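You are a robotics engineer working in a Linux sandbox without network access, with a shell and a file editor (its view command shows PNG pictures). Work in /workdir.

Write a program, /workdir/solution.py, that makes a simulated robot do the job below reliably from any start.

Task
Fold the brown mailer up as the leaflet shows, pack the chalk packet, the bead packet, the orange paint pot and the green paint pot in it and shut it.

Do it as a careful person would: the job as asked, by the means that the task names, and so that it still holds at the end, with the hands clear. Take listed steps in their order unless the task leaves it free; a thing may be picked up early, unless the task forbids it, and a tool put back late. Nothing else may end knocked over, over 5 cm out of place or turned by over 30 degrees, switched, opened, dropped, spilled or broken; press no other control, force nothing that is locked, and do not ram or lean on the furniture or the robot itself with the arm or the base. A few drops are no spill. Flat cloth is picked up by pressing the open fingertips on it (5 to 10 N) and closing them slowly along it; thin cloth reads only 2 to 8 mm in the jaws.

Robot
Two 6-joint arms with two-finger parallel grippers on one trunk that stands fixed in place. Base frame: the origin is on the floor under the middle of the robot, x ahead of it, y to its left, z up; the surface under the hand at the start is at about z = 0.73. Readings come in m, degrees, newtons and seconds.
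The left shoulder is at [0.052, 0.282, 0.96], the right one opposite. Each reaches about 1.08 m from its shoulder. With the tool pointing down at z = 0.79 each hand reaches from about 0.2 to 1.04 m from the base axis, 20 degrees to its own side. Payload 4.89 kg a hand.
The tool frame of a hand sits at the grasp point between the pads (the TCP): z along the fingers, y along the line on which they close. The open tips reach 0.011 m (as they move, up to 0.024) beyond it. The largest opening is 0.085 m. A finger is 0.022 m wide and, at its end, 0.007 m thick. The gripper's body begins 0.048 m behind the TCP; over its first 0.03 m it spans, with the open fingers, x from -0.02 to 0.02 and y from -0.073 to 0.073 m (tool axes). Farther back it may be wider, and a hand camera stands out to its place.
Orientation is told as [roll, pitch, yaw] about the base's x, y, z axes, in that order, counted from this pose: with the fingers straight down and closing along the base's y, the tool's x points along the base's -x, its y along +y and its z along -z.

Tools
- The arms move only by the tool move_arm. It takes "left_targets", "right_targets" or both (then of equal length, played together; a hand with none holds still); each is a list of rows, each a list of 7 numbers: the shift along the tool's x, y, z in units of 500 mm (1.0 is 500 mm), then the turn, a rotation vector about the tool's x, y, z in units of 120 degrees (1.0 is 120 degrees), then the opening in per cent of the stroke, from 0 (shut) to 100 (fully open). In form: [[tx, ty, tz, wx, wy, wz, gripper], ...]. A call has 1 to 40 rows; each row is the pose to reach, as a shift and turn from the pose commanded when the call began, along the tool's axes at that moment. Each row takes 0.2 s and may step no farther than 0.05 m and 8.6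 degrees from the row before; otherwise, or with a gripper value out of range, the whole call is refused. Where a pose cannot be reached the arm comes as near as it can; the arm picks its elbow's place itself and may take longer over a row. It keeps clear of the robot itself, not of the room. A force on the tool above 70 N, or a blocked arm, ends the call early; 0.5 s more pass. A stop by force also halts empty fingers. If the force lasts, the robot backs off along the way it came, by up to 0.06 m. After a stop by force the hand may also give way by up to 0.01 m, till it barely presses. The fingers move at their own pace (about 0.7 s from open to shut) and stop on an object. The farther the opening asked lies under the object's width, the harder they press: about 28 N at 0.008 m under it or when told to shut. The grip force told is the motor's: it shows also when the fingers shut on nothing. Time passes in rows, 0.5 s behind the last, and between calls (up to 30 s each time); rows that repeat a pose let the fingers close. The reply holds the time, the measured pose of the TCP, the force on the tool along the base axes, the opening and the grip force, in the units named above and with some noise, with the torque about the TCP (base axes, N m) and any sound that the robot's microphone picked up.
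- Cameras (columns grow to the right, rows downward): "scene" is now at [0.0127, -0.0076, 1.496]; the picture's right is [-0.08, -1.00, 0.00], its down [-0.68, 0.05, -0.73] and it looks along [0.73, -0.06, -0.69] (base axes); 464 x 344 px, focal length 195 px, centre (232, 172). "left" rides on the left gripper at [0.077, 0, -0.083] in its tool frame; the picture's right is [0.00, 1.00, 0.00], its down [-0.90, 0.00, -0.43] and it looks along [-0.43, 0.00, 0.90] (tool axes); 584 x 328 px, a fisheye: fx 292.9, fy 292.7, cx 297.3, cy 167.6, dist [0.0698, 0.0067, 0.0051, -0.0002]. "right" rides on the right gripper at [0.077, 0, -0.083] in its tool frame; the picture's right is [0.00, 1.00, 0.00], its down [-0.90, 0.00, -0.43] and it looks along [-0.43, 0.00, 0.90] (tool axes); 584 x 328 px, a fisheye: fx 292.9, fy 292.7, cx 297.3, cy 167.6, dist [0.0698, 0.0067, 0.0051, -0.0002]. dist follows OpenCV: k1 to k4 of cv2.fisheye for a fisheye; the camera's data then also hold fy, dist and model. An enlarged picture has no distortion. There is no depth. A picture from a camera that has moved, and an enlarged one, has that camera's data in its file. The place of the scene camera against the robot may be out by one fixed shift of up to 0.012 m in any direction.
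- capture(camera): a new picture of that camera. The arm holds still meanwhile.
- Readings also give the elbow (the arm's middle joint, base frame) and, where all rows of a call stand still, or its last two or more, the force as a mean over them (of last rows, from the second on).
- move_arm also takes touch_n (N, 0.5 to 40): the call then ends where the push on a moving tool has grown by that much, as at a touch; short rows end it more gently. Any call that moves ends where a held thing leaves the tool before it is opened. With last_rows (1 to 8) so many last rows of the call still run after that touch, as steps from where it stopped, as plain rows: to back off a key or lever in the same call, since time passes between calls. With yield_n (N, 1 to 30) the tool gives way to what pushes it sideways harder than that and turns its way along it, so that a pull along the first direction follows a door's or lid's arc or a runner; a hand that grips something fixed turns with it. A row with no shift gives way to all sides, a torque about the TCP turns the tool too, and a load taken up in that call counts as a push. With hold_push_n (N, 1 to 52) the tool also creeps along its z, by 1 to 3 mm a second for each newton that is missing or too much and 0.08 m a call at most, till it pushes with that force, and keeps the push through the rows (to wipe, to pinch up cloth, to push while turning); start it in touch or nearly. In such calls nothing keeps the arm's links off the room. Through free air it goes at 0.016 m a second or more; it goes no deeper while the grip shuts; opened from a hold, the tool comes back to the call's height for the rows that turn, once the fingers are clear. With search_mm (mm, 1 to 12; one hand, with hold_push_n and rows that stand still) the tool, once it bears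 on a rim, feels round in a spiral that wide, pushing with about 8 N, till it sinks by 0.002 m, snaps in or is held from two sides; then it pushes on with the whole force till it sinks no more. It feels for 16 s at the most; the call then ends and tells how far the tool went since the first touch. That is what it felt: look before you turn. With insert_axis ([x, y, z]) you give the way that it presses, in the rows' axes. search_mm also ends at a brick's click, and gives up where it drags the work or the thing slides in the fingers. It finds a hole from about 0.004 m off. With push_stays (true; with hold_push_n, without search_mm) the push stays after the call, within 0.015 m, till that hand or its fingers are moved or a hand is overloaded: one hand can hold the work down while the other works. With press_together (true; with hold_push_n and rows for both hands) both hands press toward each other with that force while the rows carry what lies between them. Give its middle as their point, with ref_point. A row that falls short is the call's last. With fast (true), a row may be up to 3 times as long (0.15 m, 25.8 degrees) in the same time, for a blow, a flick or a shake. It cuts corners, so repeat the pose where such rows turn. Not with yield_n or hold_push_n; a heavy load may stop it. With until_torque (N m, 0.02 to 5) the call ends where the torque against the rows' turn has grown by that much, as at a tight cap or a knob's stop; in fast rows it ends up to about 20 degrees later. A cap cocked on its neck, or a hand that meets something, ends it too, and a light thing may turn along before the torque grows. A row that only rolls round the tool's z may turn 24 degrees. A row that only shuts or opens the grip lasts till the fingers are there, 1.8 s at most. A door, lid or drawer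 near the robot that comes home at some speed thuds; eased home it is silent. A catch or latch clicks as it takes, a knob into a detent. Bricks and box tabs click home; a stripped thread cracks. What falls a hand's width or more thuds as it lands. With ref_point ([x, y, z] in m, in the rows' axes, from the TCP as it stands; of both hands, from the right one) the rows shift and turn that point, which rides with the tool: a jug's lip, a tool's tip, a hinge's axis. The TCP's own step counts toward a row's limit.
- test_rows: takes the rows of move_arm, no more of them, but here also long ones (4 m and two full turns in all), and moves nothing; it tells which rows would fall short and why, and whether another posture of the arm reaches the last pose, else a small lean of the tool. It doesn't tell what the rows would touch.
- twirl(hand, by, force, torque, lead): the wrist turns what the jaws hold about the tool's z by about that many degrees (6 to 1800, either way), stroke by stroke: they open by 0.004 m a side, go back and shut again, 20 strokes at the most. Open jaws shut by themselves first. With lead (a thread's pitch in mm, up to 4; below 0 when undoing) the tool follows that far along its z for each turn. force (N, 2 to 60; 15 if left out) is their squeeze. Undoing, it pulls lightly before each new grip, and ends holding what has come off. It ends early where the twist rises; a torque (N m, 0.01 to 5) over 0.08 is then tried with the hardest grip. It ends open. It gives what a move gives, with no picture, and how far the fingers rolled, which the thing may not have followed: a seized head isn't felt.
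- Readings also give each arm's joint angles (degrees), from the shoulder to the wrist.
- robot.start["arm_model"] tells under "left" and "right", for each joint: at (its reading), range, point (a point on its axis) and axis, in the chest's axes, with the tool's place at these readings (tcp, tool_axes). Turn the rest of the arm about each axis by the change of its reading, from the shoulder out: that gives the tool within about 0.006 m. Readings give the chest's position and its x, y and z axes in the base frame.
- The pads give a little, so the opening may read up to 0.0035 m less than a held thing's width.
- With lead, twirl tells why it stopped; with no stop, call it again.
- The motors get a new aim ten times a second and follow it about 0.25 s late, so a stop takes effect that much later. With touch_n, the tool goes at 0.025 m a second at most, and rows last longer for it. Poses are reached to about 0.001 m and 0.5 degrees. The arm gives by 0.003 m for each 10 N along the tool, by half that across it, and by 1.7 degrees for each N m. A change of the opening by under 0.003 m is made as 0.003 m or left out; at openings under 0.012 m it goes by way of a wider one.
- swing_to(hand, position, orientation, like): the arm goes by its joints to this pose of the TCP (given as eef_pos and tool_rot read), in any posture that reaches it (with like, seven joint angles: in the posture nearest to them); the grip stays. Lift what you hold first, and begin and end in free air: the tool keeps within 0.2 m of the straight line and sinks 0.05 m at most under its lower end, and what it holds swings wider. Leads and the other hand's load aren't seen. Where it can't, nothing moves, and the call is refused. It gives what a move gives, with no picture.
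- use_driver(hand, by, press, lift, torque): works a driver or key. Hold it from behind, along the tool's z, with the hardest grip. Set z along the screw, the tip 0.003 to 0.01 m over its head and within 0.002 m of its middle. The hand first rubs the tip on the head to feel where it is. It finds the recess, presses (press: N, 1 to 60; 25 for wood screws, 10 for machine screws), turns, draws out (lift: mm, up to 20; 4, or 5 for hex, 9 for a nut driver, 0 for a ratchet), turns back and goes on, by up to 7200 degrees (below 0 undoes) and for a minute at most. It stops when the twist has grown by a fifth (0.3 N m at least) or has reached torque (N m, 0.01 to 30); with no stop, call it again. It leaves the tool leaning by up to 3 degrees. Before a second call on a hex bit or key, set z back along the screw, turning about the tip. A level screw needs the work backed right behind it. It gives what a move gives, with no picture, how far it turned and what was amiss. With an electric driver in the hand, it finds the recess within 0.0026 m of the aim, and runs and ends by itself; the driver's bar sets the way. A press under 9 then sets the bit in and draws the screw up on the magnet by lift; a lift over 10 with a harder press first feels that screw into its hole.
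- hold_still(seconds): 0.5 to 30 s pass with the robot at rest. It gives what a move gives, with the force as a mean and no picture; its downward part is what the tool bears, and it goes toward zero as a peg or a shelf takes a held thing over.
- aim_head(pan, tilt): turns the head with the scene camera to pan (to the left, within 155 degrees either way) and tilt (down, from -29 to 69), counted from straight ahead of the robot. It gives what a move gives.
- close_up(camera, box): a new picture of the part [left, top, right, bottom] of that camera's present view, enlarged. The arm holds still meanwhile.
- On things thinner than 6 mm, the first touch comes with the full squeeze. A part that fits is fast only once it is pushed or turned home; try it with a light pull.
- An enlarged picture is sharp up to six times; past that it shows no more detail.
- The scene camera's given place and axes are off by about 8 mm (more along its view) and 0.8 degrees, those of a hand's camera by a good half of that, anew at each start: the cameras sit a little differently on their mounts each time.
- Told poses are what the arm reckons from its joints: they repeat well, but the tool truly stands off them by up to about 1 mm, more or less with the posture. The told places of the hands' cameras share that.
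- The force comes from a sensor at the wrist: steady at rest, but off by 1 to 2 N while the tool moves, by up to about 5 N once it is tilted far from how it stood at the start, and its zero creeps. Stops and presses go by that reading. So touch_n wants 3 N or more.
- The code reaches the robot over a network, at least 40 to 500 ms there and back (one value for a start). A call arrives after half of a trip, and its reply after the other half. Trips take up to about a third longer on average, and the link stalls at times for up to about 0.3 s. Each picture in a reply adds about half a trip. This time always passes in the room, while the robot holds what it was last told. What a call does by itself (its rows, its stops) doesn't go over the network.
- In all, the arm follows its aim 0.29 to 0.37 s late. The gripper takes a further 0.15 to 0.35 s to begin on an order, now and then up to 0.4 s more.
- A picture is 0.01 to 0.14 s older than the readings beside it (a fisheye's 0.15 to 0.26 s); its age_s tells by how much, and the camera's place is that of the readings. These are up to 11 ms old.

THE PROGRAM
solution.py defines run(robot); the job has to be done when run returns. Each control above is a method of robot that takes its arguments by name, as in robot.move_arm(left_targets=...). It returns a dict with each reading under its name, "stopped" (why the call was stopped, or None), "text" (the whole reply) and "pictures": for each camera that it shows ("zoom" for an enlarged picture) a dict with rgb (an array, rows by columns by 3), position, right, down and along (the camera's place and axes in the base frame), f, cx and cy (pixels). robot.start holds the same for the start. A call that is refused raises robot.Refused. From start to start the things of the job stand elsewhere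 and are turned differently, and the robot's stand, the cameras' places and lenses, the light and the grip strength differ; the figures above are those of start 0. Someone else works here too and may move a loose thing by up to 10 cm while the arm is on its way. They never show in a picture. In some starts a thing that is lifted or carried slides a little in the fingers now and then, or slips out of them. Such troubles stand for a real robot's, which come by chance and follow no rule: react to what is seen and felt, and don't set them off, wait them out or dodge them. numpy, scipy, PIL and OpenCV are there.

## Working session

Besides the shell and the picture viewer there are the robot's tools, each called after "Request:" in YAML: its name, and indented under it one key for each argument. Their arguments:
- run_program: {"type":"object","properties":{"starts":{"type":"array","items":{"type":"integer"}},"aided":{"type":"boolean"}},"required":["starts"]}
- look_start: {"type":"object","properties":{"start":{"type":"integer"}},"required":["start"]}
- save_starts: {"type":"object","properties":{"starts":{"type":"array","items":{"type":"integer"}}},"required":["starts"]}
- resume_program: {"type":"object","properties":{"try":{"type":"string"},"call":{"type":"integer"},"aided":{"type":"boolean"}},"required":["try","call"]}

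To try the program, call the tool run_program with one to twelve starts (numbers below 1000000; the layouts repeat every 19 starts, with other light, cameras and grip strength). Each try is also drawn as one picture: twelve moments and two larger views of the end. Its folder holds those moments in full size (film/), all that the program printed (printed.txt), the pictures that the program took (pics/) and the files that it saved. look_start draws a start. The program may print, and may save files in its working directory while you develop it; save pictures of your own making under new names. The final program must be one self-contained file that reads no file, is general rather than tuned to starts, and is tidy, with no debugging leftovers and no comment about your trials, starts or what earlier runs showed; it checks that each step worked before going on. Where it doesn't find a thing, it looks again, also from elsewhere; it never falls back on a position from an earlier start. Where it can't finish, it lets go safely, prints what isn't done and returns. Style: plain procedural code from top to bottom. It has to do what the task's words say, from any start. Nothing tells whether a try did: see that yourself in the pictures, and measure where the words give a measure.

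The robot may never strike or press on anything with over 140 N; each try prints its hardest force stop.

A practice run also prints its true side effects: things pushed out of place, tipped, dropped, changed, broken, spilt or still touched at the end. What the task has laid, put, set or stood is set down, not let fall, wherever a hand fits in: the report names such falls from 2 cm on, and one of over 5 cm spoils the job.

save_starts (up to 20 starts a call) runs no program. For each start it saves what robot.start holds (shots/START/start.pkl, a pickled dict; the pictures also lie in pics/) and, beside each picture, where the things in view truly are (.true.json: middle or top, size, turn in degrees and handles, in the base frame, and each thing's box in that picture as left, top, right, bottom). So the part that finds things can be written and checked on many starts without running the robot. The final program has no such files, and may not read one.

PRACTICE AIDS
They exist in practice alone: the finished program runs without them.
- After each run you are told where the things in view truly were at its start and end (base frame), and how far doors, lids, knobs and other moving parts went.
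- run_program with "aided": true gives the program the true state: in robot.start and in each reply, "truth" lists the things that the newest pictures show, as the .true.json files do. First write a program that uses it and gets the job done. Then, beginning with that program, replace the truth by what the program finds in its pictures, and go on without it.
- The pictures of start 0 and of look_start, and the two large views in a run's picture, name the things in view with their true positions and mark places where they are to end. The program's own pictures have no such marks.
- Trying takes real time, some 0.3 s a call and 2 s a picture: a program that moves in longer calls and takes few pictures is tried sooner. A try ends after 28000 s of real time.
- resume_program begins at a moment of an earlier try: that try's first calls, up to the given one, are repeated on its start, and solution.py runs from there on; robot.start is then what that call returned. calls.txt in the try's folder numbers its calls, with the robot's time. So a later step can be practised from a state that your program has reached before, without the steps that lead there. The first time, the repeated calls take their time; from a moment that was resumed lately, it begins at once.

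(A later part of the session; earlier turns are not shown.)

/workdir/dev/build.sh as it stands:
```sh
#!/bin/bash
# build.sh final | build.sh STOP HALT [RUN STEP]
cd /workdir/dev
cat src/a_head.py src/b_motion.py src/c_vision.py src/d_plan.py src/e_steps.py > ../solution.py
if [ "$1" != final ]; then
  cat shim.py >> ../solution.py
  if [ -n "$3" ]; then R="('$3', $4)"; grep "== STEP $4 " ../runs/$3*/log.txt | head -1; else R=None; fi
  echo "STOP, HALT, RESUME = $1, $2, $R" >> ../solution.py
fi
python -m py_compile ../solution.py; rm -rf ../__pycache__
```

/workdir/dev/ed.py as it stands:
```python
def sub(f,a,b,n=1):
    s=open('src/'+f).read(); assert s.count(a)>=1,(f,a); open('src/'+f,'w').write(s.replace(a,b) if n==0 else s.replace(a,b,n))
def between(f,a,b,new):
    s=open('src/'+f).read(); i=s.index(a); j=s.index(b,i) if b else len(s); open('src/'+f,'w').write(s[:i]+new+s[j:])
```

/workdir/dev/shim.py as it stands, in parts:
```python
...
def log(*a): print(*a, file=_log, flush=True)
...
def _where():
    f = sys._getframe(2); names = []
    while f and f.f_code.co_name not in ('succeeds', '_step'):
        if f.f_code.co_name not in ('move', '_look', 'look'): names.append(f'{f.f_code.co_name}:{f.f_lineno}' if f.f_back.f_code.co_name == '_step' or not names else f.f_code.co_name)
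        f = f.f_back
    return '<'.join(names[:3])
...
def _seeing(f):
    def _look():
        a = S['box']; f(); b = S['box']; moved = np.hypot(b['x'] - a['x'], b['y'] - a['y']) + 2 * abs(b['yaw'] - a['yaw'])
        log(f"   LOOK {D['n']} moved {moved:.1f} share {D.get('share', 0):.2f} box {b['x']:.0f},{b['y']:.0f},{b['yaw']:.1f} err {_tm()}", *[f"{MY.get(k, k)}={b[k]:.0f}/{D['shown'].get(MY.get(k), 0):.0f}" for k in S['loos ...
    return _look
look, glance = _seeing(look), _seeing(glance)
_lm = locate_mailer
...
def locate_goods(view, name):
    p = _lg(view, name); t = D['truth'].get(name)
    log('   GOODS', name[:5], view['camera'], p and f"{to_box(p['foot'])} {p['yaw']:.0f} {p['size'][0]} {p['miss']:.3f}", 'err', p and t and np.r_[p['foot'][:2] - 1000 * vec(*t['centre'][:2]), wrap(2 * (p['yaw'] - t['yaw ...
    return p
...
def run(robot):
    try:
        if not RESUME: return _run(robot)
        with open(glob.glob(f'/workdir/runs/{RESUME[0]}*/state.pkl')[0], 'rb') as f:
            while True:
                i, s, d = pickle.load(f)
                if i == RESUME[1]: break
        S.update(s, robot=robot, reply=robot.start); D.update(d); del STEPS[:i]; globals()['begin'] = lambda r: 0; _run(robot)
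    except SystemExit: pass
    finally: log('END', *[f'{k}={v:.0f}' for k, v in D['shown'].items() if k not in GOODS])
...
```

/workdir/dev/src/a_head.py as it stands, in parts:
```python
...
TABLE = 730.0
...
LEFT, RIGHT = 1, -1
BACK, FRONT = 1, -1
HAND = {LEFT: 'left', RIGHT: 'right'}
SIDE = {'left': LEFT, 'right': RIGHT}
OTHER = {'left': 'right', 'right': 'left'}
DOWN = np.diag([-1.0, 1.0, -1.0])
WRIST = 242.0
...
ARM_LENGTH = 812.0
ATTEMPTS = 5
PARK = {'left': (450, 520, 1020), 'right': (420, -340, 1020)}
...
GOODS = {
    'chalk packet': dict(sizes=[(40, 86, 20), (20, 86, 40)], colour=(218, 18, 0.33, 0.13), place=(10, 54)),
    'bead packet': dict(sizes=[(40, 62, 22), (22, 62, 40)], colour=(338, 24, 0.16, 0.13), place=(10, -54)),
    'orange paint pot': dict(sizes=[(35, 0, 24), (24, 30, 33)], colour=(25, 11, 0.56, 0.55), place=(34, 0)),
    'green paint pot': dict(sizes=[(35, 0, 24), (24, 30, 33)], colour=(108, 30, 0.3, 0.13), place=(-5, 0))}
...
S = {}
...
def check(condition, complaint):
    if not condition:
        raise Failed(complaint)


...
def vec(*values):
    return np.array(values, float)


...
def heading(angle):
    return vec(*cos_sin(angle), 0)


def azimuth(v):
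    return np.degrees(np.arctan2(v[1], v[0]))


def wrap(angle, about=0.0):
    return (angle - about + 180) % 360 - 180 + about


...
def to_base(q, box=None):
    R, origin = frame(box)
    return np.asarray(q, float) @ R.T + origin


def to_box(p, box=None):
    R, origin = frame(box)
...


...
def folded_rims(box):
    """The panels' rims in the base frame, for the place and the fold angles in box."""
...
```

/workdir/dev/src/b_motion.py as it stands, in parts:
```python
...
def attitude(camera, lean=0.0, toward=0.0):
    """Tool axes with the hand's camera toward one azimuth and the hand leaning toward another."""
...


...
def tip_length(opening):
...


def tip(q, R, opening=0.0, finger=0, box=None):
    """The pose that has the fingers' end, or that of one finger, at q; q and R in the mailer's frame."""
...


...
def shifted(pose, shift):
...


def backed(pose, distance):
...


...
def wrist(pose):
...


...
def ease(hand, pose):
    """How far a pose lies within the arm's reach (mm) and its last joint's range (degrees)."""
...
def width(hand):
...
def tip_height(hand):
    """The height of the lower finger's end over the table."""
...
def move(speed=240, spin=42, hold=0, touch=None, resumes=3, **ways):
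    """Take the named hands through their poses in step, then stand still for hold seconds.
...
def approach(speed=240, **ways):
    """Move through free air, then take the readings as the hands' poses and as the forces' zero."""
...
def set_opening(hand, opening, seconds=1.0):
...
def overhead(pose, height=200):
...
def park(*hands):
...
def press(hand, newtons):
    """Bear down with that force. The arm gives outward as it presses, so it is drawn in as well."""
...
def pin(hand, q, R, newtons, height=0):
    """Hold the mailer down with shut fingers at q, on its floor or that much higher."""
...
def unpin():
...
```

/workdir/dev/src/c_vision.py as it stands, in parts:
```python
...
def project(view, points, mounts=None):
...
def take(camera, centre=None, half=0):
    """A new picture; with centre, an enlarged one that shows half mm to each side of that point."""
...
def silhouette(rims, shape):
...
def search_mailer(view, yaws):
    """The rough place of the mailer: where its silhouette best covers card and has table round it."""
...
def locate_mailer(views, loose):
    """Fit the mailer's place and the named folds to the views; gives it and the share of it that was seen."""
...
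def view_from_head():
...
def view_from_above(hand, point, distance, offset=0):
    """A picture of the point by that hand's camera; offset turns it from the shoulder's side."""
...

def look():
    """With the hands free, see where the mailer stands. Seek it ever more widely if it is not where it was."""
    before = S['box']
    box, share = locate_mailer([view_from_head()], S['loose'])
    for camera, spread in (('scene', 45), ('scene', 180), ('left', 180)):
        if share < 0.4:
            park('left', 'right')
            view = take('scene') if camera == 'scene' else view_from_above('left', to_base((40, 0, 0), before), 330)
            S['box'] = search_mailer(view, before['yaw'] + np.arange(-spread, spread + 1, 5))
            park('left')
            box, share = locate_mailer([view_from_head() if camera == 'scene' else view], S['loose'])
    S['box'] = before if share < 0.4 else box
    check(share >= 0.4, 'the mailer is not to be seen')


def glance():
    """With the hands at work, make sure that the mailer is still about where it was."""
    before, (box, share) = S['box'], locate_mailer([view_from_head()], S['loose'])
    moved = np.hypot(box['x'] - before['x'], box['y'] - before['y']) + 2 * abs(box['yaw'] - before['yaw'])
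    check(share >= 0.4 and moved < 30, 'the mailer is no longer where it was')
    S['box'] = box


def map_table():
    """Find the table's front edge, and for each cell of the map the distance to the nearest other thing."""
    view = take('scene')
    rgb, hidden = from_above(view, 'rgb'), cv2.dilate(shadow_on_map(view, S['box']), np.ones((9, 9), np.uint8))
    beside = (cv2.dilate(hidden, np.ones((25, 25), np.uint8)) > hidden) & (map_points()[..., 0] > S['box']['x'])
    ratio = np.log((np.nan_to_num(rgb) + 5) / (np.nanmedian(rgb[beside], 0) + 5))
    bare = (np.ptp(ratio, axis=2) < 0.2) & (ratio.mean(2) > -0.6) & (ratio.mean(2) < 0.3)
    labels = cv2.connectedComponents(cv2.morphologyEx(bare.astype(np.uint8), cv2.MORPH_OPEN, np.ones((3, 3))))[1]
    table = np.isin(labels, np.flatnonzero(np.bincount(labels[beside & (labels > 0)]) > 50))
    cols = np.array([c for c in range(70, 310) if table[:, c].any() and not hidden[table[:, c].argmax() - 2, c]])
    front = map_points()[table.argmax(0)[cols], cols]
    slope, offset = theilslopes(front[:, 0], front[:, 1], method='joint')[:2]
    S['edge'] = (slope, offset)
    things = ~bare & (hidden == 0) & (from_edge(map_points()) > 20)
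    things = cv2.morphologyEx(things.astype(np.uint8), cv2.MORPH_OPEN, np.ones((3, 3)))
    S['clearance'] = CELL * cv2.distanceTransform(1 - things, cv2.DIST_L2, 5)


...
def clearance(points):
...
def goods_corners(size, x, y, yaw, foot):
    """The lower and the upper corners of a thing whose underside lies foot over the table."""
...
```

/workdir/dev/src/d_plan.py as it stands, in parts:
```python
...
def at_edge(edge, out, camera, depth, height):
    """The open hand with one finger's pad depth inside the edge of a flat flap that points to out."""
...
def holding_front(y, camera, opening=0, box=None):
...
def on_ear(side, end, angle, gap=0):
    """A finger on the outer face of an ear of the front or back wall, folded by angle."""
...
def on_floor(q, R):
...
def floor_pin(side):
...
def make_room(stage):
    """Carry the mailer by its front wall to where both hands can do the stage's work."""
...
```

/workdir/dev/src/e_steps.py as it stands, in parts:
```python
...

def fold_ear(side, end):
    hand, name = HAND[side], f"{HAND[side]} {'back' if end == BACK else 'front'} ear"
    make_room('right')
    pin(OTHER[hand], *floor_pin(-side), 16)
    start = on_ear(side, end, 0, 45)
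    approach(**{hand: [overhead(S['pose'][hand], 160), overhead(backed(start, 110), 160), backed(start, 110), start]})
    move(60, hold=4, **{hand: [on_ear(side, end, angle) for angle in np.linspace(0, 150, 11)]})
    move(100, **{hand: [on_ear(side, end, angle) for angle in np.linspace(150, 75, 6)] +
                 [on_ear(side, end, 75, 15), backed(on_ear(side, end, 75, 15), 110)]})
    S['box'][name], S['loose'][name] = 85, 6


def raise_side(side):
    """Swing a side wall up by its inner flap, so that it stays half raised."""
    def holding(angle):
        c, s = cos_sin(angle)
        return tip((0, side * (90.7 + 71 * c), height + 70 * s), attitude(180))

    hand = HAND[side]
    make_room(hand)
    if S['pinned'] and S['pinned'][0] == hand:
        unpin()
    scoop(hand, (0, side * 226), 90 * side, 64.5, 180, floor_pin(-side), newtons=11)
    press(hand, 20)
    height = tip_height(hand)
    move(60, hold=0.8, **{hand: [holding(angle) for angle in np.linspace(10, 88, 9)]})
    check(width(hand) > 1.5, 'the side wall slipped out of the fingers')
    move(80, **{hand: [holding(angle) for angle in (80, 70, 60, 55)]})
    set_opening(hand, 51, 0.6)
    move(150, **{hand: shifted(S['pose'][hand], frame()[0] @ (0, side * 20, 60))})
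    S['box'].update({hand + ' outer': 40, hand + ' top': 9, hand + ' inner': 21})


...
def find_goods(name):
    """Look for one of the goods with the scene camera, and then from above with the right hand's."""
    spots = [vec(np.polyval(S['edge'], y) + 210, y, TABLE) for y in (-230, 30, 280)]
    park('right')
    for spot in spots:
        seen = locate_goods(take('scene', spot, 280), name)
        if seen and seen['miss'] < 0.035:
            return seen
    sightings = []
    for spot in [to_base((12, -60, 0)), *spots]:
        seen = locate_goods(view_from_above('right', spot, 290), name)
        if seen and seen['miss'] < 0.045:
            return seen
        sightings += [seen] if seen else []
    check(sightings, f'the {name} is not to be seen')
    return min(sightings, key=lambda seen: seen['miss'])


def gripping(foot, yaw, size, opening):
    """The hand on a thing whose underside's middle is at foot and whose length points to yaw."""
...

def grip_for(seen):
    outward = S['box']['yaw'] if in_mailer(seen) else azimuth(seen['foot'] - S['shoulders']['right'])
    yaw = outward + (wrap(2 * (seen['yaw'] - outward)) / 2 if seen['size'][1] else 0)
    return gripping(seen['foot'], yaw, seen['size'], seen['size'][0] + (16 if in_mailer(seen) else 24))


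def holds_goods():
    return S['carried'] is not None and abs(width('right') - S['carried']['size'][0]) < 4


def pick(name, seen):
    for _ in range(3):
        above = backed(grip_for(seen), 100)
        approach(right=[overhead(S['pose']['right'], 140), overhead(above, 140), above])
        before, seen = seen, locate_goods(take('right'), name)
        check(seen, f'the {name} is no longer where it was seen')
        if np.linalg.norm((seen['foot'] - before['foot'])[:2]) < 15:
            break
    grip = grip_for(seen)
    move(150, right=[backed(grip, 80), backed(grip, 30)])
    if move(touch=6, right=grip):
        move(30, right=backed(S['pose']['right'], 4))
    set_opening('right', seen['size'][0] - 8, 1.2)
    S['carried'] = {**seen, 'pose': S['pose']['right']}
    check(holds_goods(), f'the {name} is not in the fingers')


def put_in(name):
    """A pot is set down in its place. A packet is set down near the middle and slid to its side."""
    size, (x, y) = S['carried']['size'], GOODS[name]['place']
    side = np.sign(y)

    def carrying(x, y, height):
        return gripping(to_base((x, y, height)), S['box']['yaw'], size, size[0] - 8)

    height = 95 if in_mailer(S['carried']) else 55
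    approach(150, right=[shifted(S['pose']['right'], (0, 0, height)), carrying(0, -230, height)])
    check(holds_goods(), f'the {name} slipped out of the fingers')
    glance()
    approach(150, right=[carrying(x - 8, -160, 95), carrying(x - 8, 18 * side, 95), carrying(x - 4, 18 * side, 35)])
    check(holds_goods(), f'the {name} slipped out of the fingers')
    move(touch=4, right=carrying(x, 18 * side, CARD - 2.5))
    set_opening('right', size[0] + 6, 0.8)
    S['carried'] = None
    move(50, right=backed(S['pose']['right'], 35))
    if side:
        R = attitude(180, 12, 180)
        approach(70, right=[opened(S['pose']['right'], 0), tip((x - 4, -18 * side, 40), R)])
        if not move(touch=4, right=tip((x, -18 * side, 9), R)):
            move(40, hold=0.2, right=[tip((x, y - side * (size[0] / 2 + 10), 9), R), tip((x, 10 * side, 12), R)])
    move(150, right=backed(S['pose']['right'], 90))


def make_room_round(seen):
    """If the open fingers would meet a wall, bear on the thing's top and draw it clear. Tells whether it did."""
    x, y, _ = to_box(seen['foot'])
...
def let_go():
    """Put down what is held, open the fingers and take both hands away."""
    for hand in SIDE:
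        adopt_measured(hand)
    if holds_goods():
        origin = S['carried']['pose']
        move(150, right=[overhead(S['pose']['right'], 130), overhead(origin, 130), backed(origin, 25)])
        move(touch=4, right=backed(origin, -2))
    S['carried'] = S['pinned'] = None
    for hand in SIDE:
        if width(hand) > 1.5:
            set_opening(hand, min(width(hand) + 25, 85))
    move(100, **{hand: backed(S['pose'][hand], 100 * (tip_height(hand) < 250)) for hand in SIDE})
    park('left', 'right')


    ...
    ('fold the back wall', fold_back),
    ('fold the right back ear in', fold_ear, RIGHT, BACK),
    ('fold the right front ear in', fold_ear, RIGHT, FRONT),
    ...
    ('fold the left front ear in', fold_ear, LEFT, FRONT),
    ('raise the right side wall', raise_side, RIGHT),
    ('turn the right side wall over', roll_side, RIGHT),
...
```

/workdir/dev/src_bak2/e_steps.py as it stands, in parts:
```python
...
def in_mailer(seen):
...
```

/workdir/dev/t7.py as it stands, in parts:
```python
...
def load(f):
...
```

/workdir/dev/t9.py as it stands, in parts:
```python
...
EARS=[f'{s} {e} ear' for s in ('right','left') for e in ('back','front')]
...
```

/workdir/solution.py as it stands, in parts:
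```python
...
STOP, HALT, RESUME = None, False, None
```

```bash
cd /workdir/dev; echo "PP=$PYTHONPATH"; grep -c within_reach src/b_motion.py; python t8.py | cut -c1-220
```

```text
2
053_start20 yaw -16 ('left', -35, 90) pin (30, -65) | l-35,90,p-1:12/78 l-35,-90,p-1:9/16 l35,90,p-1:12/71 l35,-90,p-1:9/19 r-35,90,p1:12/21 r-35,-90,p1:12/11 r35,90,p1:12/18 r35,-90,p1:12/14
053_start21 yaw 28 ('right', -35, 90) pin (30, -5) | l-35,90,p-1:12/13 l-35,-90,p-1:8/10 l35,90,p-1:12/13 l35,-90,p-1:9/2 r-35,90,p1:12/55 r-35,-90,p1:12/13 r35,90,p1:12/48 r35,-90,p1:12/15
053_start23 yaw 35 ('right', -35, 90) pin (30, -5) | r-35,90,p1:12/86 r-35,-90,p1:12/3 r35,90,p1:12/84 r35,-90,p1:12/5
053_start25 yaw -22 ('left', -35, 90) pin (30, -65) | l-35,90,p-1:12/61 l-35,-90,p-1:10/8 l35,90,p-1:12/55 l35,-90,p-1:10/11 r-35,90,p1:12/12 r-35,-90,p1:12/15 r35,90,p1:12/7 r35,-90,p1:12/7
053_start26 yaw 21 ('right', -35, 90) pin (30, -5) | l-35,90,p-1:12/35 l-35,-90,p-1:2/5 l35,90,p-1:12/35 l35,-90,p-1:2/7 r-35,90,p1:12/76 r-35,-90,p1:12/1 r35,90,p1:12/71 r35,-90,p1:12/3
053_start27 yaw 156 ('left', 35, 90) pin (30, 65) | l35,90,p1:12/26 l35,-90,p1:12/1
053_start28 yaw 33 ('right', -35, 90) pin (30, -5) | r-35,90,p1:12/80 r-35,-90,p1:12/9 r35,90,p1:12/75 r35,-90,p1:12/11
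053_start29 yaw 28 ('right', -35, 90) pin (30, -5) | r-35,90,p1:12/8 r-35,-90,p1:12/8
053_start30 yaw 58 ('right', 35, 90) pin (30, 65) | r-35,90,p1:12/20 r-35,-90,p1:12/13 r35,90,p1:12/40 r35,-90,p1:12/15
053_start31 yaw -27 ('left', -35, 90) pin (30, -65) | l-35,90,p-1:12/54 l-35,-90,p-1:10/9 l35,90,p-1:12/48 l35,-90,p-1:10/12 r-35,90,p1:12/8 r-35,-90,p1:12/13 r35,90,p1:3/6 r35,-90,p1:3/6
053_start32 yaw -34 ('left', -35, 90) pin (30, -65) | l-35,90,p-1:12/46 l-35,-90,p-1:10/12 l35,90,p-1:12/41 l35,-90,p-1:10/15
053_start34 yaw -29 ('left', -35, 90) pin (30, -65) | l-35,90,p-1:12/64 l-35,-90,p-1:10/1 l35,90,p-1:12/58 l35,-90,p-1:10/3 r-35,90,p1:12/9 r-35,-90,p1:12/6 r35,90,p1:12/9 r35,-90,p1:12/8
054_start38 yaw -7 ('left', -35, 90) pin (30, -65) | l-35,90,p-1:12/78 l-35,-90,p-1:10/4 l35,90,p-1:12/41 l35,-90,p-1:10/6 r-35,90,p1:12/5 r-35,-90,p1:12/5
054_start41 yaw -16 ('left', -35, 90) pin (30, -65) | l-35,90,p-1:12/88 l-35,-90,p-1:6/8 l35,90,p-1:12/81 l35,-90,p-1:7/1 r-35,90,p1:12/24 r-35,-90,p1:12/7 r35,90,p1:12/20 r35,-90,p1:12/10
054_start43 yaw -25 ('left', -35, 90) pin (30, -65) | l-35,90,p-1:12/63 l-35,-90,p-1:10/3 l35,90,p-1:12/56 l35,-90,p-1:10/5 r-35,90,p1:12/14 r-35,-90,p1:12/9 r35,90,p1:12/12 r35,-90,p1:12/11
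054_start45 yaw 21 ('right', -35, 90) pin (30, -5) | l-35,90,p-1:12/35 l-35,-90,p-1:2/4 l35,90,p-1:12/35 l35,-90,p-1:2/6 r-35,90,p1:12/76 r-35,-90,p1:12/1 r35,90,p1:12/71 r35,-90,p1:12/3
054_start46 yaw 156 ('left', 35, 90) pin (30, 65) | l35,90,p1:12/27 l35,-90,p1:12/1
054_start47 yaw 33 ('right', -35, 90) pin (30, -5) | r-35,90,p1:12/80 r-35,-90,p1:12/9 r35,90,p1:12/75 r35,-90,p1:12/11
054_start49 yaw 58 ('right', 35, 90) pin (30, 65) | r-35,90,p1:12/18 r-35,-90,p1:12/13 r35,90,p1:12/38 r35,-90,p1:12/15
054_start52 yaw 18 ('right', 35, 90) pin (30, 65) | l-35,90,p-1:12/46 l-35,-90,p-1:9/2 l35,90,p-1:12/46 l35,-90,p-1:9/4 r-35,90,p1:12/55 r-35,-90,p1:12/8 r35,90,p1:12/58 r35,-90,p1:12/10
054_start54 yaw -38 ('left', -35, 90) pin (30, -65) | l-35,90,p-1:12/48 l-35,-90,p-1:10/9 l35,90,p-1:12/42 l35,-90,p-1:10/11
054_start55 yaw -4 ('left', -35, 90) pin (30, -65) | l-35,90,p-1:12/85 l-35,-90,p-1:3/15 l35,90,p-1:12/79 l35,-90,p-1:4/1 r-35,90,p1:12/35 r-35,-90,p1:12/13 r35,90,p1:12/31 r35,-90,p1:12/15
054_start56 yaw 21 ('right', -35, 90) pin (30, -5) | r-35,90,p1:12/2 r-35,-90,p1:12/2
054_start60 yaw -16 ('left', -35, 90) pin (30, -65) | l-35,90,p-1:12/88 l-35,-90,p-1:6/8 l35,90,p-1:12/81 l35,-90,p-1:7/1 r-35,90,p1:12/24 r-35,-90,p1:12/6 r35,90,p1:12/20 r35,-90,p1:12/9
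```

```bash
cd /workdir/dev; cat > t10.py <<'EOF'
import pickle,json,glob,sys,numpy as np
exec(''.join(open('src/'+f).read() for f in ('a_head.py','b_motion.py','c_vision.py','d_plan.py')))
np.set_printoptions(precision=0,suppress=True,linewidth=200)
def state(run,k):
    with open(f'{run}/state.pkl','rb') as f:
        while True:
            i,s,d=pickle.load(f)
            if i==k: return s,d
for run in ['../runs/054_start56','../runs/053_start29']+glob.glob('../runs/0[45]*_start18')+glob.glob('../runs/0[45]*_start10'):
    try: s,d=state(run,1)
    except Exception as e: continue
    S.update(s); print(run,{k:round(v) for k,v in S['box'].items()},S['shoulders'])
    for hand in ('right','left'):
      for y in (-35,0,35):
        print(' ',hand,y,'lift',vec(*[ease(hand, at_edge((-124.3, y), 180, 90, *spot)) for spot in ((-9, 0), (45, 57), (75, 0),(75,70))]),'hold %.0f'%ease(hand,holding_front(y,90)),end=' ')
        for side in (1,-1):
          for x in (30,):
            pinning = (x, y + 30 * side), attitude(90 * side, 30, 90 * side)
            apart = SIDE[hand] * (to_base((-100, y, 0)) - wrist(on_floor(*pinning)))[1]
            print('pin',side,'%.0f/%.0f'%(ease(OTHER[hand], on_floor(*pinning)), apart - 70),end=' ')
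        print()
EOF
python t10.py
```

```text
../runs/054_start56 {'x': 788, 'y': 187, 'yaw': 21, 'front': 0} {'left': array([ 60., 420., 960.]), 'right': array([  60., -420.,  960.])}
  right -35 lift [65. 29.  4. -1.] hold 38 pin 1 94/129 pin -1 -7/-176 
  right 0 lift [ 63.  18.  -7. -12.] hold 27 pin 1 91/129 pin -1 19/-176 
  right 35 lift [ 59.   5. -19. -24.] hold 14 pin 1 88/129 pin -1 40/-176 
  left -35 lift [110. 108. 107. 107.] hold 108 pin 1 -104/-269 pin -1 -11/36 
  left 0 lift [108. 106. 104. 104.] hold 106 pin 1 -120/-269 pin -1 -16/36 
  left 35 lift [105. 103. 102. 102.] hold 104 pin 1 -137/-269 pin -1 -22/36 
../runs/053_start29 {'x': 779, 'y': 179, 'yaw': 28, 'front': 0} {'left': array([ 60., 420., 960.]), 'right': array([  60., -420.,  960.])}
  right -35 lift [73. 38. 12.  7.] hold 47 pin 1 101/135 pin -1 -16/-154 
  right 0 lift [70. 31.  5.  0.] hold 40 pin 1 98/135 pin -1 13/-154 
  right 35 lift [68. 22. -3. -8.] hold 31 pin 1 95/135 pin -1 33/-154 
  left -35 lift [118. 116. 114. 114.] hold 116 pin 1 -79/-275 pin -1 -24/14 
  left 0 lift [116. 113. 112. 112.] hold 114 pin 1 -92/-275 pin -1 -24/14 
  left 35 lift [114. 111. 110. 110.] hold 112 pin 1 -105/-275 pin -1 -26/14 
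../runs/049_start18 {'x': 787, 'y': 188, 'yaw': 21} {'left': array([ 60., 420., 960.]), 'right': array([  60., -420.,  960.])}
  right -35 lift [65. 28.  3. -2.] hold 37 pin 1 93/128 pin -1 -5/-177 
  right 0 lift [ 62.  17.  -8. -13.] hold 26 pin 1 90/128 pin -1 21/-177 
  right 35 lift [ 58.   4. -21. -25.] hold 13 pin 1 87/128 pin -1 40/-177 
  left -35 lift [110. 108. 106. 106.] hold 108 pin 1 -106/-268 pin -1 -11/37 
  left 0 lift [107. 105. 104. 104.] hold 106 pin 1 -122/-268 pin -1 -16/37 
  left 35 lift [105. 103. 102. 102.] hold 103 pin 1 -139/-268 pin -1 -22/37 
../runs/050_start18 {'x': 788, 'y': 188, 'yaw': 21, 'front': 0} {'left': array([ 60., 420., 960.]), 'right': array([  60., -420.,  960.])}
  right -35 lift [65. 29.  3. -2.] hold 37 pin 1 93/128 pin -1 -5/-177 
  right 0 lift [ 62.  17.  -8. -13.] hold 26 pin 1 90/128 pin -1 21/-177 
  right 35 lift [ 58.   4. -21. -25.] hold 13 pin 1 88/128 pin -1 40/-177 
  left -35 lift [110. 108. 106. 106.] hold 108 pin 1 -106/-268 pin -1 -11/37 
  left 0 lift [108. 105. 104. 104.] hold 106 pin 1 -122/-268 pin -1 -16/37 
  left 35 lift [105. 103. 102. 102.] hold 103 pin 1 -139/-268 pin -1 -22/37 
```

```bash
cd /workdir/dev; cat > e2.py <<'EOF'
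from ed import *
# 2 ears
between('e_steps.py', 'def fold_ear(side, end):', 'def raise_side', '''def fold_ear(side, end):
    hand = HAND[side]
    pin(OTHER[hand], *floor_pin(-side), 16)
    start = on_ear(side, end, 0, 45)
    approach(**{hand: [overhead(S['pose'][hand], 160), overhead(backed(start, 110), 160), backed(start, 110), start]})
    move(60, hold=4, **{hand: [on_ear(side, end, angle) for angle in np.linspace(0, 150, 11)]})
    move(100, **{hand: [on_ear(side, end, angle) for angle in np.linspace(150, 75, 6)] +
                 [on_ear(side, end, 75, 15), backed(on_ear(side, end, 75, 15), 110)]})


def fold_ears():
    make_room('right')
    for name, (side, end) in EARS.items():
        if S['box'][name] < 60:
            fold_ear(side, end)
            S['box'][name], S['loose'][name] = 85, 6
    unpin()
    park('left', 'right')
    view = look()
    left_out = [name for name in EARS if sticks_out(view, name)]
    S['box'].update({name: -30 if name in left_out else max(S['box'][name], 70) for name in EARS})
    check(not left_out, 'still out: ' + ', '.join(left_out))


''')
between('e_steps.py', "    ('fold the right back ear in'", "    ('raise the right side wall'", "    ('fold the ears in', fold_ears),\n")
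sub('a_head.py', "DOWN = np.diag", "EARS = {'right back ear': (RIGHT, BACK), 'right front ear': (RIGHT, FRONT),\n        'left back ear': (LEFT, BACK), 'left front ear': (LEFT, FRONT)}\nDOWN = np.diag")
between('c_vision.py', 'def look():', 'def glance():', '''def look():
    """With the hands free, see where the mailer stands; gives the view. Seek it ever more widely if it is gone."""
    before, view = S['box'], view_from_head()
    box, share = locate_mailer([view], S['loose'])
    for camera, spread in (('scene', 45), ('scene', 180), ('left', 180)):
        if share < 0.4:
            park('left', 'right')
            view = take('scene') if camera == 'scene' else view_from_above('left', to_base((40, 0, 0), before), 330)
            S['box'] = search_mailer(view, before['yaw'] + np.arange(-spread, spread + 1, 5))
            park('left')
            view = view_from_head() if camera == 'scene' else view
            box, share = locate_mailer([view], S['loose'])
    S['box'] = before if share < 0.4 else box
    check(share >= 0.4, 'the mailer is not to be seen')
    return view


''')
sub('c_vision.py', 'def map_table():', '''def sticks_out(view, ear):
    """Whether the view shows card where there would be table with that ear folded in."""
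    folded, unfolded = [silhouette([project(view, rim) for rim in folded_rims({**S['box'], ear: angle})],
                                   view['warm'].shape) for angle in (85, -35)]
    region = unfolded > cv2.dilate(folded, np.ones((5, 5)))
    return region.sum() > 20 and np.median(view['warm'][region]) > 0.7 * np.median(view['warm'][folded > 0])


def map_table():''')
# 4
sub('e_steps.py', '''    park('right')
    S['box'].update(lid=90, tuck=90)
''', '''    park('left', 'right')
    S['box'].update(lid=90, tuck=90)
    look()
''')
# 5
between('e_steps.py', "    for hand in SIDE:\n        if width(hand) > 1.5:", "    park('left', 'right')\n\n\nSTEPS", '''    low = [hand for hand in SIDE if tip_height(hand) < 250]
    for hand in low:
        if width(hand) > 1.5:
            set_opening(hand, min(width(hand) + 25, 85))
    move(100, **{hand: backed(S['pose'][hand], 100 * (hand in low)) for hand in SIDE})
''')
EOF
python e2.py; python t9.py 2>&1 | head -14; sed -n '/def crease_tuck/,/def fold_wings/p' src/e_steps.py | head -5; grep -n "FINAL" ../runs/05[34]*/log.txt
```

```text
053_start20 | 827:1.36/-6.4 201:1.20/-2.4 455:1.21/-3.9 244:1.25/-2.7 | 461:0.00/+4.9 222:0.00/+3.7 | 883:0.05/+5.8 200:0.00/+3.6
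053_start21 | 944:1.33/-9.1 172:1.21/-2.0 416:1.21/-4.1 211:1.25/-2.6 | 423:0.06/+5.9 214:0.07/+3.8 | 1006:0.10/+5.7 174:0.04/+3.0
053_start23 | 796:1.20/-4.3 180:1.08/-2.2 605:1.13/-3.6 191:1.15/-2.4 | 600:0.32/+6.1 184:0.34/+3.5 | 819:0.35/+5.8 189:0.33/+3.2
053_start25 | 955:1.32/-8.7 172:1.16/-2.5 411:1.23/-4.3 215:1.25/-2.8 | 399:-0.19/+6.1 216:-0.19/+3.8 | 1017:-0.16/+6.4 178:-0.21/+3.2
053_start26 | 814:1.38/-3.6 180:1.19/-2.0 589:1.28/-3.4 189:1.29/-2.4 | 565:-0.21/+6.0 190:-0.19/+3.7 | 824:-0.16/+5.3 181:-0.21/+3.2
053_start27 | 1116:1.28/-7.0 144:1.19/-0.1 232:1.20/-3.5 214:1.30/-2.9 | 225:0.14/+6.5 215:0.15/+4.5 | 1166:0.20/+6.9 151:0.16/+3.1
053_start28 | 961:1.26/-9.0 178:1.15/-2.1 419:1.20/-3.9 212:1.19/-2.8 | 410:0.19/+5.8 210:0.19/+3.7 | 1002:0.22/+4.9 176:0.18/+3.0
053_start29 | 954:1.23/-9.2 158:1.12/-1.9 412:1.14/-3.7 199:1.16/-2.5 | 416:0.18/+6.1 202:0.18/+3.7 | 976:0.22/+5.3 156:0.18/+3.1
053_start30 | 1000:1.24/-7.3 162:1.04/-2.0 294:1.15/-3.9 242:1.16/-2.9 | 270:0.16/+5.6 231:0.16/+4.2 | 1036:0.20/+6.1 163:0.17/+3.5
053_start31 | 1013:1.22/-8.9 179:1.14/-1.8 377:1.17/-3.5 228:1.18/-2.8 | 363:0.21/+6.0 228:0.20/+3.9 | 1032:0.25/+5.2 176:0.22/+3.2
053_start32 | 1001:1.25/-8.5 156:1.12/-2.1 367:1.15/-3.9 213:1.18/-2.8 | 361:0.12/+6.0 215:0.12/+3.9 | 1044:0.16/+5.7 160:0.12/+3.0
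053_start34 | 835:1.23/-4.0 204:1.14/-2.3 570:1.16/-3.4 211:1.19/-2.4 | 558:0.24/+5.8 216:0.24/+4.0 | 860:0.27/+5.6 205:0.23/+3.6
def crease_tuck():
    park('right')
    look()
    make_room('lid')
    approach(left=tip((124, 0, 275), attitude(90), 68))
../runs/053_start20/log.txt:350:   FINAL lid 86.68182657497223 0.6929133858267716
../runs/053_start21/log.txt:338:   FINAL lid 85.38680581160587 0.7368421052631579
../runs/053_start23/log.txt:346:   FINAL lid 86.49185594937146 0.855191256830601
../runs/053_start25/log.txt:335:   FINAL lid 86.01840412699977 0.7246753246753247
../runs/053_start26/log.txt:372:   FINAL lid 85.7424225915469 0.7219387755102041
../runs/053_start27/log.txt:384:   FINAL lid 87.09899232084197 0.7624309392265194
../runs/053_start28/log.txt:378:   FINAL lid 86.01885826593772 0.7057291666666666
../runs/053_start29/log.txt:344:   FINAL lid 85.626229856783 0.7231182795698925
../runs/053_start30/log.txt:349:   FINAL lid 85.65118955555263 0.7131782945736435
../runs/053_start31/log.txt:334:   FINAL lid 86.42686004520797 0.6936708860759494
../runs/053_start32/log.txt:342:   FINAL lid 86.37474137277728 0.6194225721784777
../runs/053_start34/log.txt:336:   FINAL lid 87.41147938471735 0.9528301886792453
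../runs/054_start38/log.txt:371:   FINAL lid 86.04952484427314 0.6972010178117048
../runs/054_start41/log.txt:342:   FINAL lid 87.13499655569447 0.6963350785340314
../runs/054_start45/log.txt:379:   FINAL lid 80.73750589379242 0.7759562841530054
../runs/054_start45/log.txt:405:   FINAL lid 86.784352686743 0.6871657754010695
../runs/054_start46/log.txt:385:   FINAL lid 86.55491180719514 0.616580310880829
../runs/054_start47/log.txt:364:   FINAL lid 84.1662268956695 0.7304347826086957
../runs/054_start49/log.txt:358:   FINAL lid 86.63000996741837 0.7246753246753247
../runs/054_start52/log.txt:353:   FINAL lid 86.10157543271606 0.6829896907216495
../runs/054_start54/log.txt:350:   FINAL lid 86.4922313871054 0.7069408740359897
../runs/054_start55/log.txt:348:   FINAL lid 86.40556492214708 0.7027707808564232
../runs/054_start60/log.txt:337:   FINAL lid 87.30356537904375 0.6779220779220779
```

```bash
cd /workdir/dev; cat > e3.py <<'EOF'
from ed import *
between('e_steps.py', 'def grip_for(seen):', 'def holds_goods', '''def grips_for(seen):
    """The ways to take a thing, the best first."""
    size, inside = seen['size'], in_mailer(seen)
    outward = S['box']['yaw'] if inside else azimuth(seen['foot'] - S['shoulders']['right'])
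    turns = [wrap(2 * (seen['yaw'] - outward)) / 2] if size[1] else [0] if inside else [0, -30, 30, -60, 60]
    return [gripping(seen['foot'], outward + turned, size, size[0] + spare)
            for spare in ((16, 8) if inside else (24, 16, 8)) for turned in turns]


def footprint(seen):
    return goods_corners(seen['size'], *seen['foot'][:2], seen['yaw'], 0)[0]


def room_round(points, others):
    """How far a convex set of points is from the nearest of the other goods, as seen from above."""
    directions = np.array([heading(angle) for angle in range(0, 360, 2)]).T
    return min((((points @ directions).min(0) - (footprint(other) @ directions).max(0)).max() for other in others),
               default=np.inf)


def fits_between(grip, others):
    position, R, opening = grip
    ends = [[(x, side * (opening / 2 + y), tip_length(opening)) for x in (-11, 11) for y in (0, 8)] for side in (1, -1)]
    return ease('right', grip) > 0 and all(room_round(position + end @ R.T, others) > 2.5 for end in np.array(ends))


def drag(start, end):
    """Bear on a thing's top with shut fingers and draw it along."""
    R = attitude(180, 12, 180)
    approach(right=[overhead(S['pose']['right'], 170), tip((*start, 150), R), tip((*start, 58), R)])
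    if move(touch=3, right=tip((*start, 14), R)):
        if S['pinned']:
            press('left', 18)
        press('right', 5)
        move(30, hold=0.2, right=shifted(S['pose']['right'], to_base((*end, 0)) - to_base((*start, 0))))
    move(150, right=backed(S['pose']['right'], 110))


def draw_apart(seen, others):
    """Draw a thing away from the other goods, but not off what it lies on."""
    def merit(shift):
        return room_round(footprint(seen) + shift, others) - clearance(footprint(seen) + 1.6 * shift).max()

    shift = max((20 * heading(angle) for angle in range(0, 360, 30)), key=merit)
    drag(to_box(seen['foot'])[:2], to_box(seen['foot'] + shift)[:2])


''')
between('e_steps.py', 'def pick(name, seen):', 'def put_in', '''def aim_at(name, seen):
    """Look at the thing from just above it; gives where it is and a grip that has room for the fingers."""
    for _ in range(6):
        above = backed(grips_for(seen)[0], 100)
        approach(right=[overhead(S['pose']['right'], 140), overhead(above, 140), above])
        view = take('right')
        before, seen = seen, locate_goods(view, name)
        check(seen, f'the {name} is no longer where it was seen')
        if np.linalg.norm((seen['foot'] - before['foot'])[:2]) < 15:
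            others = list(filter(None, [locate_goods(view, other) for other in GOODS if other != name]))
            grips = [grip for grip in grips_for(seen) if fits_between(grip, others)]
            if grips or in_mailer(seen):
                return seen, grips[0] if grips else grips_for(seen)[-1]
            draw_apart(seen, others)
    check(False, f'there is no room to take the {name}')


def pick(name, seen):
    seen, grip = aim_at(name, seen)
    move(150, right=[backed(grip, 80), backed(grip, 30)])
    if move(touch=6, right=grip):
        move(30, right=backed(S['pose']['right'], 4))
    set_opening('right', seen['size'][0] - 8, 1.2)
    held = locate_goods(take('right'), name)
    centred = held and abs((held['foot'] - seen['foot'])[:2] @ grip[1][:2, 0]) < 7
    check(centred or in_mailer(seen), f'the {name} does not lie midway between the fingers')
    S['carried'] = {**seen, 'pose': S['pose']['right']}
    check(holds_goods(), f'the {name} is not in the fingers')


''')
between('e_steps.py', '''    R = attitude(180, 12, 180)
    approach(right=[overhead(S['pose']['right'], 170), tip((*start, 150), R), tip((*start, 58), R)])
    if move(touch=3, right=tip((*start, 14), R)):
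        if S['pinned']:
            press('left', 18)
        press('right', 5)
        move(30, hold=0.2, right=shifted(S['pose']['right'], to_base((*end, 0)) - to_base((*start, 0))))
    move(150, right=backed(S['pose']['right'], 110))
    unpin()''', '    unpin()\n    park(\'left\', \'right\')\n    look()\n    return True', '    drag(start, end)\n')
sub('e_steps.py', "ease('right', grip) > 0 and all(", "all(")
sub('e_steps.py', "for turned in turns]\n", "for turned in turns]\n")
sub('a_head.py', 'ATTEMPTS = 5', 'ATTEMPTS = 6')
s=open('shim.py').read()
s=s.replace("a = S['box']; f(); b = S['box'];","a = S['box']; v = f(); b = S['box'];").replace("for k in S['loose']])\n    return _look","for k in S['loose']])\n        return v\n    return _look")
s=s.replace("if i == RESUME[1]: break\n","if i == RESUME[1]: break\n        i -= 3 * (RESUME[0] < '055' and i > 8)\n")
s+='''_wr = within_reach
def within_reach(hand, pose):
    p = _wr(hand, pose); d = np.linalg.norm(p[0] - pose[0])
    if d > 0: log(f'   CLAMP {hand} {d:.0f} z{pose[0][2] - TABLE:.0f}', _where())
    return p
_so = sticks_out
def sticks_out(view, ear):
    r = _so(view, ear)
    if r: log('   EAR OUT', ear)
    return r
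'''
open('shim.py','w').write(s)
EOF
python e3.py; sed -n '/^def grips_for/,/^def put_in/p;/^def make_room_round/,/^def pack/p' src/e_steps.py; ./build.sh 16 False 054_start43 15
```

```text
def grips_for(seen):
    """The ways to take a thing, the best first."""
    size, inside = seen['size'], in_mailer(seen)
    outward = S['box']['yaw'] if inside else azimuth(seen['foot'] - S['shoulders']['right'])
    turns = [wrap(2 * (seen['yaw'] - outward)) / 2] if size[1] else [0] if inside else [0, -30, 30, -60, 60]
    return [gripping(seen['foot'], outward + turned, size, size[0] + spare)
            for spare in ((16, 8) if inside else (24, 16, 8)) for turned in turns]


def footprint(seen):
    return goods_corners(seen['size'], *seen['foot'][:2], seen['yaw'], 0)[0]


def room_round(points, others):
    """How far a convex set of points is from the nearest of the other goods, as seen from above."""
    directions = np.array([heading(angle) for angle in range(0, 360, 2)]).T
    return min((((points @ directions).min(0) - (footprint(other) @ directions).max(0)).max() for other in others),
               default=np.inf)


def fits_between(grip, others):
    position, R, opening = grip
    ends = [[(x, side * (opening / 2 + y), tip_length(opening)) for x in (-11, 11) for y in (0, 8)] for side in (1, -1)]
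    return all(room_round(position + end @ R.T, others) > 2.5 for end in np.array(ends))


def drag(start, end):
    """Bear on a thing's top with shut fingers and draw it along."""
    R = attitude(180, 12, 180)
    approach(right=[overhead(S['pose']['right'], 170), tip((*start, 150), R), tip((*start, 58), R)])
    if move(touch=3, right=tip((*start, 14), R)):
        if S['pinned']:
            press('left', 18)
        press('right', 5)
        move(30, hold=0.2, right=shifted(S['pose']['right'], to_base((*end, 0)) - to_base((*start, 0))))
    move(150, right=backed(S['pose']['right'], 110))


def draw_apart(seen, others):
    """Draw a thing away from the other goods, but not off what it lies on."""
    def merit(shift):
        return room_round(footprint(seen) + shift, others) - clearance(footprint(seen) + 1.6 * shift).max()

    shift = max((20 * heading(angle) for angle in range(0, 360, 30)), key=merit)
    drag(to_box(seen['foot'])[:2], to_box(seen['foot'] + shift)[:2])


def holds_goods():
    return S['carried'] is not None and abs(width('right') - S['carried']['size'][0]) < 4


def aim_at(name, seen):
    """Look at the thing from just above it; gives where it is and a grip that has room for the fingers."""
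    for _ in range(6):
        above = backed(grips_for(seen)[0], 100)
        approach(right=[overhead(S['pose']['right'], 140), overhead(above, 140), above])
        view = take('right')
        before, seen = seen, locate_goods(view, name)
        check(seen, f'the {name} is no longer where it was seen')
        if np.linalg.norm((seen['foot'] - before['foot'])[:2]) < 15:
            others = list(filter(None, [locate_goods(view, other) for other in GOODS if other != name]))
            grips = [grip for grip in grips_for(seen) if fits_between(grip, others)]
            if grips or in_mailer(seen):
                return seen, grips[0] if grips else grips_for(seen)[-1]
            draw_apart(seen, others)
    check(False, f'there is no room to take the {name}')


def pick(name, seen):
    seen, grip = aim_at(name, seen)
    move(150, right=[backed(grip, 80), backed(grip, 30)])
    if move(touch=6, right=grip):
        move(30, right=backed(S['pose']['right'], 4))
    set_opening('right', seen['size'][0] - 8, 1.2)
    held = locate_goods(take('right'), name)
    centred = held and abs((held['foot'] - seen['foot'])[:2] @ grip[1][:2, 0]) < 7
    check(centred or in_mailer(seen), f'the {name} does not lie midway between the fingers')
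    S['carried'] = {**seen, 'pose': S['pose']['right']}
    check(holds_goods(), f'the {name} is not in the fingers')


def put_in(name):
def make_room_round(seen):
    """If the open fingers would meet a wall, bear on the thing's top and draw it clear. Tells whether it did."""
    x, y, _ = to_box(seen['foot'])
    if in_mailer(seen) and (abs(y) > 14 or x < -20):
        start, end = np.clip((x, y), (-28, -48), (40, 48)), (np.clip(x, -5, 34), 0)
        if y < 25:
            pin('left', (-10, 79), attitude(90, 40, 90), 18, WALL + 5)
    elif not in_mailer(seen) and abs(x) < 110 and abs(y) < 160:
        start, end = (x, np.sign(y) * max(abs(y), 123) if abs(y) > 92 else y), (x, np.sign(y) * 185)
    else:
        return False
    drag(start, end)
    unpin()
    park('left', 'right')
    look()
    return True


def pack(name):
== STEP 15 pack the chalk packet n=220 t=622 @0.4,0.6,0.5
```

```bash
cd /workdir/dev; ./build.sh None False 054_start43 15; tail -32 ../solution.py | head -18
```

```text
== STEP 15 pack the chalk packet n=220 t=622 @0.4,0.6,0.5
def run(robot):
    try:
        if not RESUME: return _run(robot)
        with open(glob.glob(f'/workdir/runs/{RESUME[0]}*/state.pkl')[0], 'rb') as f:
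            while True:
                i, s, d = pickle.load(f)
                if i == RESUME[1]: break
        i -= 3 * (RESUME[0] < '055' and i > 8)
        S.update(s, robot=robot, reply=robot.start); D.update(d); del STEPS[:i]; globals()['begin'] = lambda r: 0; _run(robot)
    except SystemExit: pass
    finally: log('END', *[f'{k}={v:.0f}' for k, v in D['shown'].items() if k not in GOODS])
DROP = {}
_put = put_in
def put_in(name):
    if DROP.get(name):
        x, y, h = DROP[name].pop(0); size = S['carried']['size']
        c = lambda x, y, h: gripping(to_base((x, y, h)), S['box']['yaw'], size, size[0] - 8)
        approach(150, right=[shifted(S['pose']['right'], (0, 0, 52)), c(0, -230, 55), c(x, min(y, -160), h), c(x, y, h)])
```

Request:
resume_program:
  try: "054_start43"
  call: 220
  aided: true

```text
start 43: the program ran to its end; ended at 872 s after 125 calls; force stops 0; side effects: none; picture: runs/055_start43/film.png
truly, at the start (base frame, m): brown mailer middle [0.695, 0.1, 0.731], turned -115.0 degrees; chalk packet middle [0.819, -0.216, 0.744], turned -108.0 degrees; brown mailer inside top [0.698, 0.098, 0.733], turned -115.0 degrees; bead packet middle [0.797, -0.284, 0.745], turned -108.0 degrees; orange paint pot middle [0.718, -0.182, 0.746], turned -108.0 degrees; green paint pot middle [0.695, -0.251, 0.746], turned -108.0 degrees; brown mailer front wall middle [0.612, 0.139, 0.731], turned to 0.0 degrees (shut 90.0, open 0.0); brown mailer right front ear middle [0.565, 0.036, 0.731], turned to -0.0 degrees (shut 90.0, open 0.0); brown mailer left front ear middle [0.662, 0.242, 0.731], turned to -0.0 degrees (shut 90.0, open 0.0); brown mailer right outer wall middle [0.642, -0.011, 0.731], turned to -0.0 degrees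 (shut 90.0, open 0.0); brown mailer right inner wall middle [0.611, -0.076, 0.731], turned to 0.0 degrees (shut 90.0, open 0.0); brown mailer right wall top middle [0.627, -0.044, 0.731], turned to 0.0 degrees (shut 90.0, open 0.0); goods tray middle [0.775, -0.239, 0.736], turned -108.0 degrees; brown mailer left outer wall middle [0.748, 0.212, 0.731], turned to -0.0 degrees (shut 90.0, open 0.0); brown mailer left wall top middle [0.763, 0.244, 0.731], turned to 0.0 degrees (shut 90.0, open 0.0); brown mailer back wall middle [0.778, 0.061, 0.731], turned to -0.0 degrees (shut 90.0, open 0.0)
truly, at the end (base frame, m): brown mailer middle [0.656, 0.131, 0.731], turned -90.0 degrees; chalk packet middle [0.667, 0.184, 0.743], turned -90.0 degrees; brown mailer inside top [0.66, 0.131, 0.733], turned -90.0 degrees; bead packet middle [0.666, 0.076, 0.744], turned -91.0 degrees; orange paint pot middle [0.719, -0.186, 0.746], turned -110.0 degrees; green paint pot middle [0.695, -0.251, 0.746], turned -108.0 degrees; brown mailer left wall top middle [0.657, 0.218, 0.797], turned to 80.0 degrees (shut 90.0, open 0.0); brown mailer left front ear middle [0.624, 0.219, 0.763], turned to 89.5 degrees (shut 90.0, open 0.0); brown mailer left lid wing middle [0.74, 0.234, 0.85], turned to -0.0 degrees (shut 90.0, open 0.0); brown mailer left outer wall middle [0.657, 0.222, 0.764], turned to 89.6 degrees (shut 90.0, open 0.0); brown mailer left inner wall middle [0.657, 0.215, 0.766], turned to 99.3 degrees (shut 90.0, open 0.0)
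truly, parts that move: brown mailer front wall turns from 90 (shut) to 0 (open) degrees: 0 at the start, 0 to 161.1 on the way, 89.3 at the end; brown mailer right front ear turns from 90 (shut) to 0 (open) degrees: -0 at the start, -77.9 to 150.2 on the way, 89.5 at the end; brown mailer left front ear turns from 90 (shut) to 0 (open) degrees: -0 at the start, -77.9 to 149.4 on the way, 89.5 at the end; brown mailer right outer wall turns from 90 (shut) to 0 (open) degrees: -0 at the start, -0.1 to 90.4 on the way, 89.7 at the end; brown mailer right inner wall turns from 90 (shut) to 0 (open) degrees: 0 at the start, -0.1 to 122.6 on the way, 99.6 at the end; brown mailer right wall top turns from 90 (shut) to 0 (open) degrees: 0 at the start, -3.1 to 81.1 on the way, 79.6 at the end; brown mailer left outer wall turns from 90 (shut) to 0 (open) degrees: -0 at the start, -0.1 to 90.5 on the way, 89.6 at the end; brown mailer left wall top turns from 90 (shut) to 0 (open) degrees: 0 at the start, -3.2 to 81 on the way, 80 at the end
pack the chalk packet: the chalk packet does not lie midway between the fingers
pack the orange paint pot: the orange paint pot does not lie midway between the fingers
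pack the orange paint pot: the orange paint pot does not lie midway between the fingers
pack the orange paint pot: the orange paint pot does not lie midway between the fingers
pack the orange paint pot: the orange paint pot does not lie midway between the fingers
pack the orange paint pot: the orange paint pot does not lie midway between the fingers
pack the orange paint pot: the orange paint pot does not lie midway between the fingers
Not done: pack the orange paint pot, pack the green paint pot, crease the tuck flap, fold the wings in, shut the lid
```

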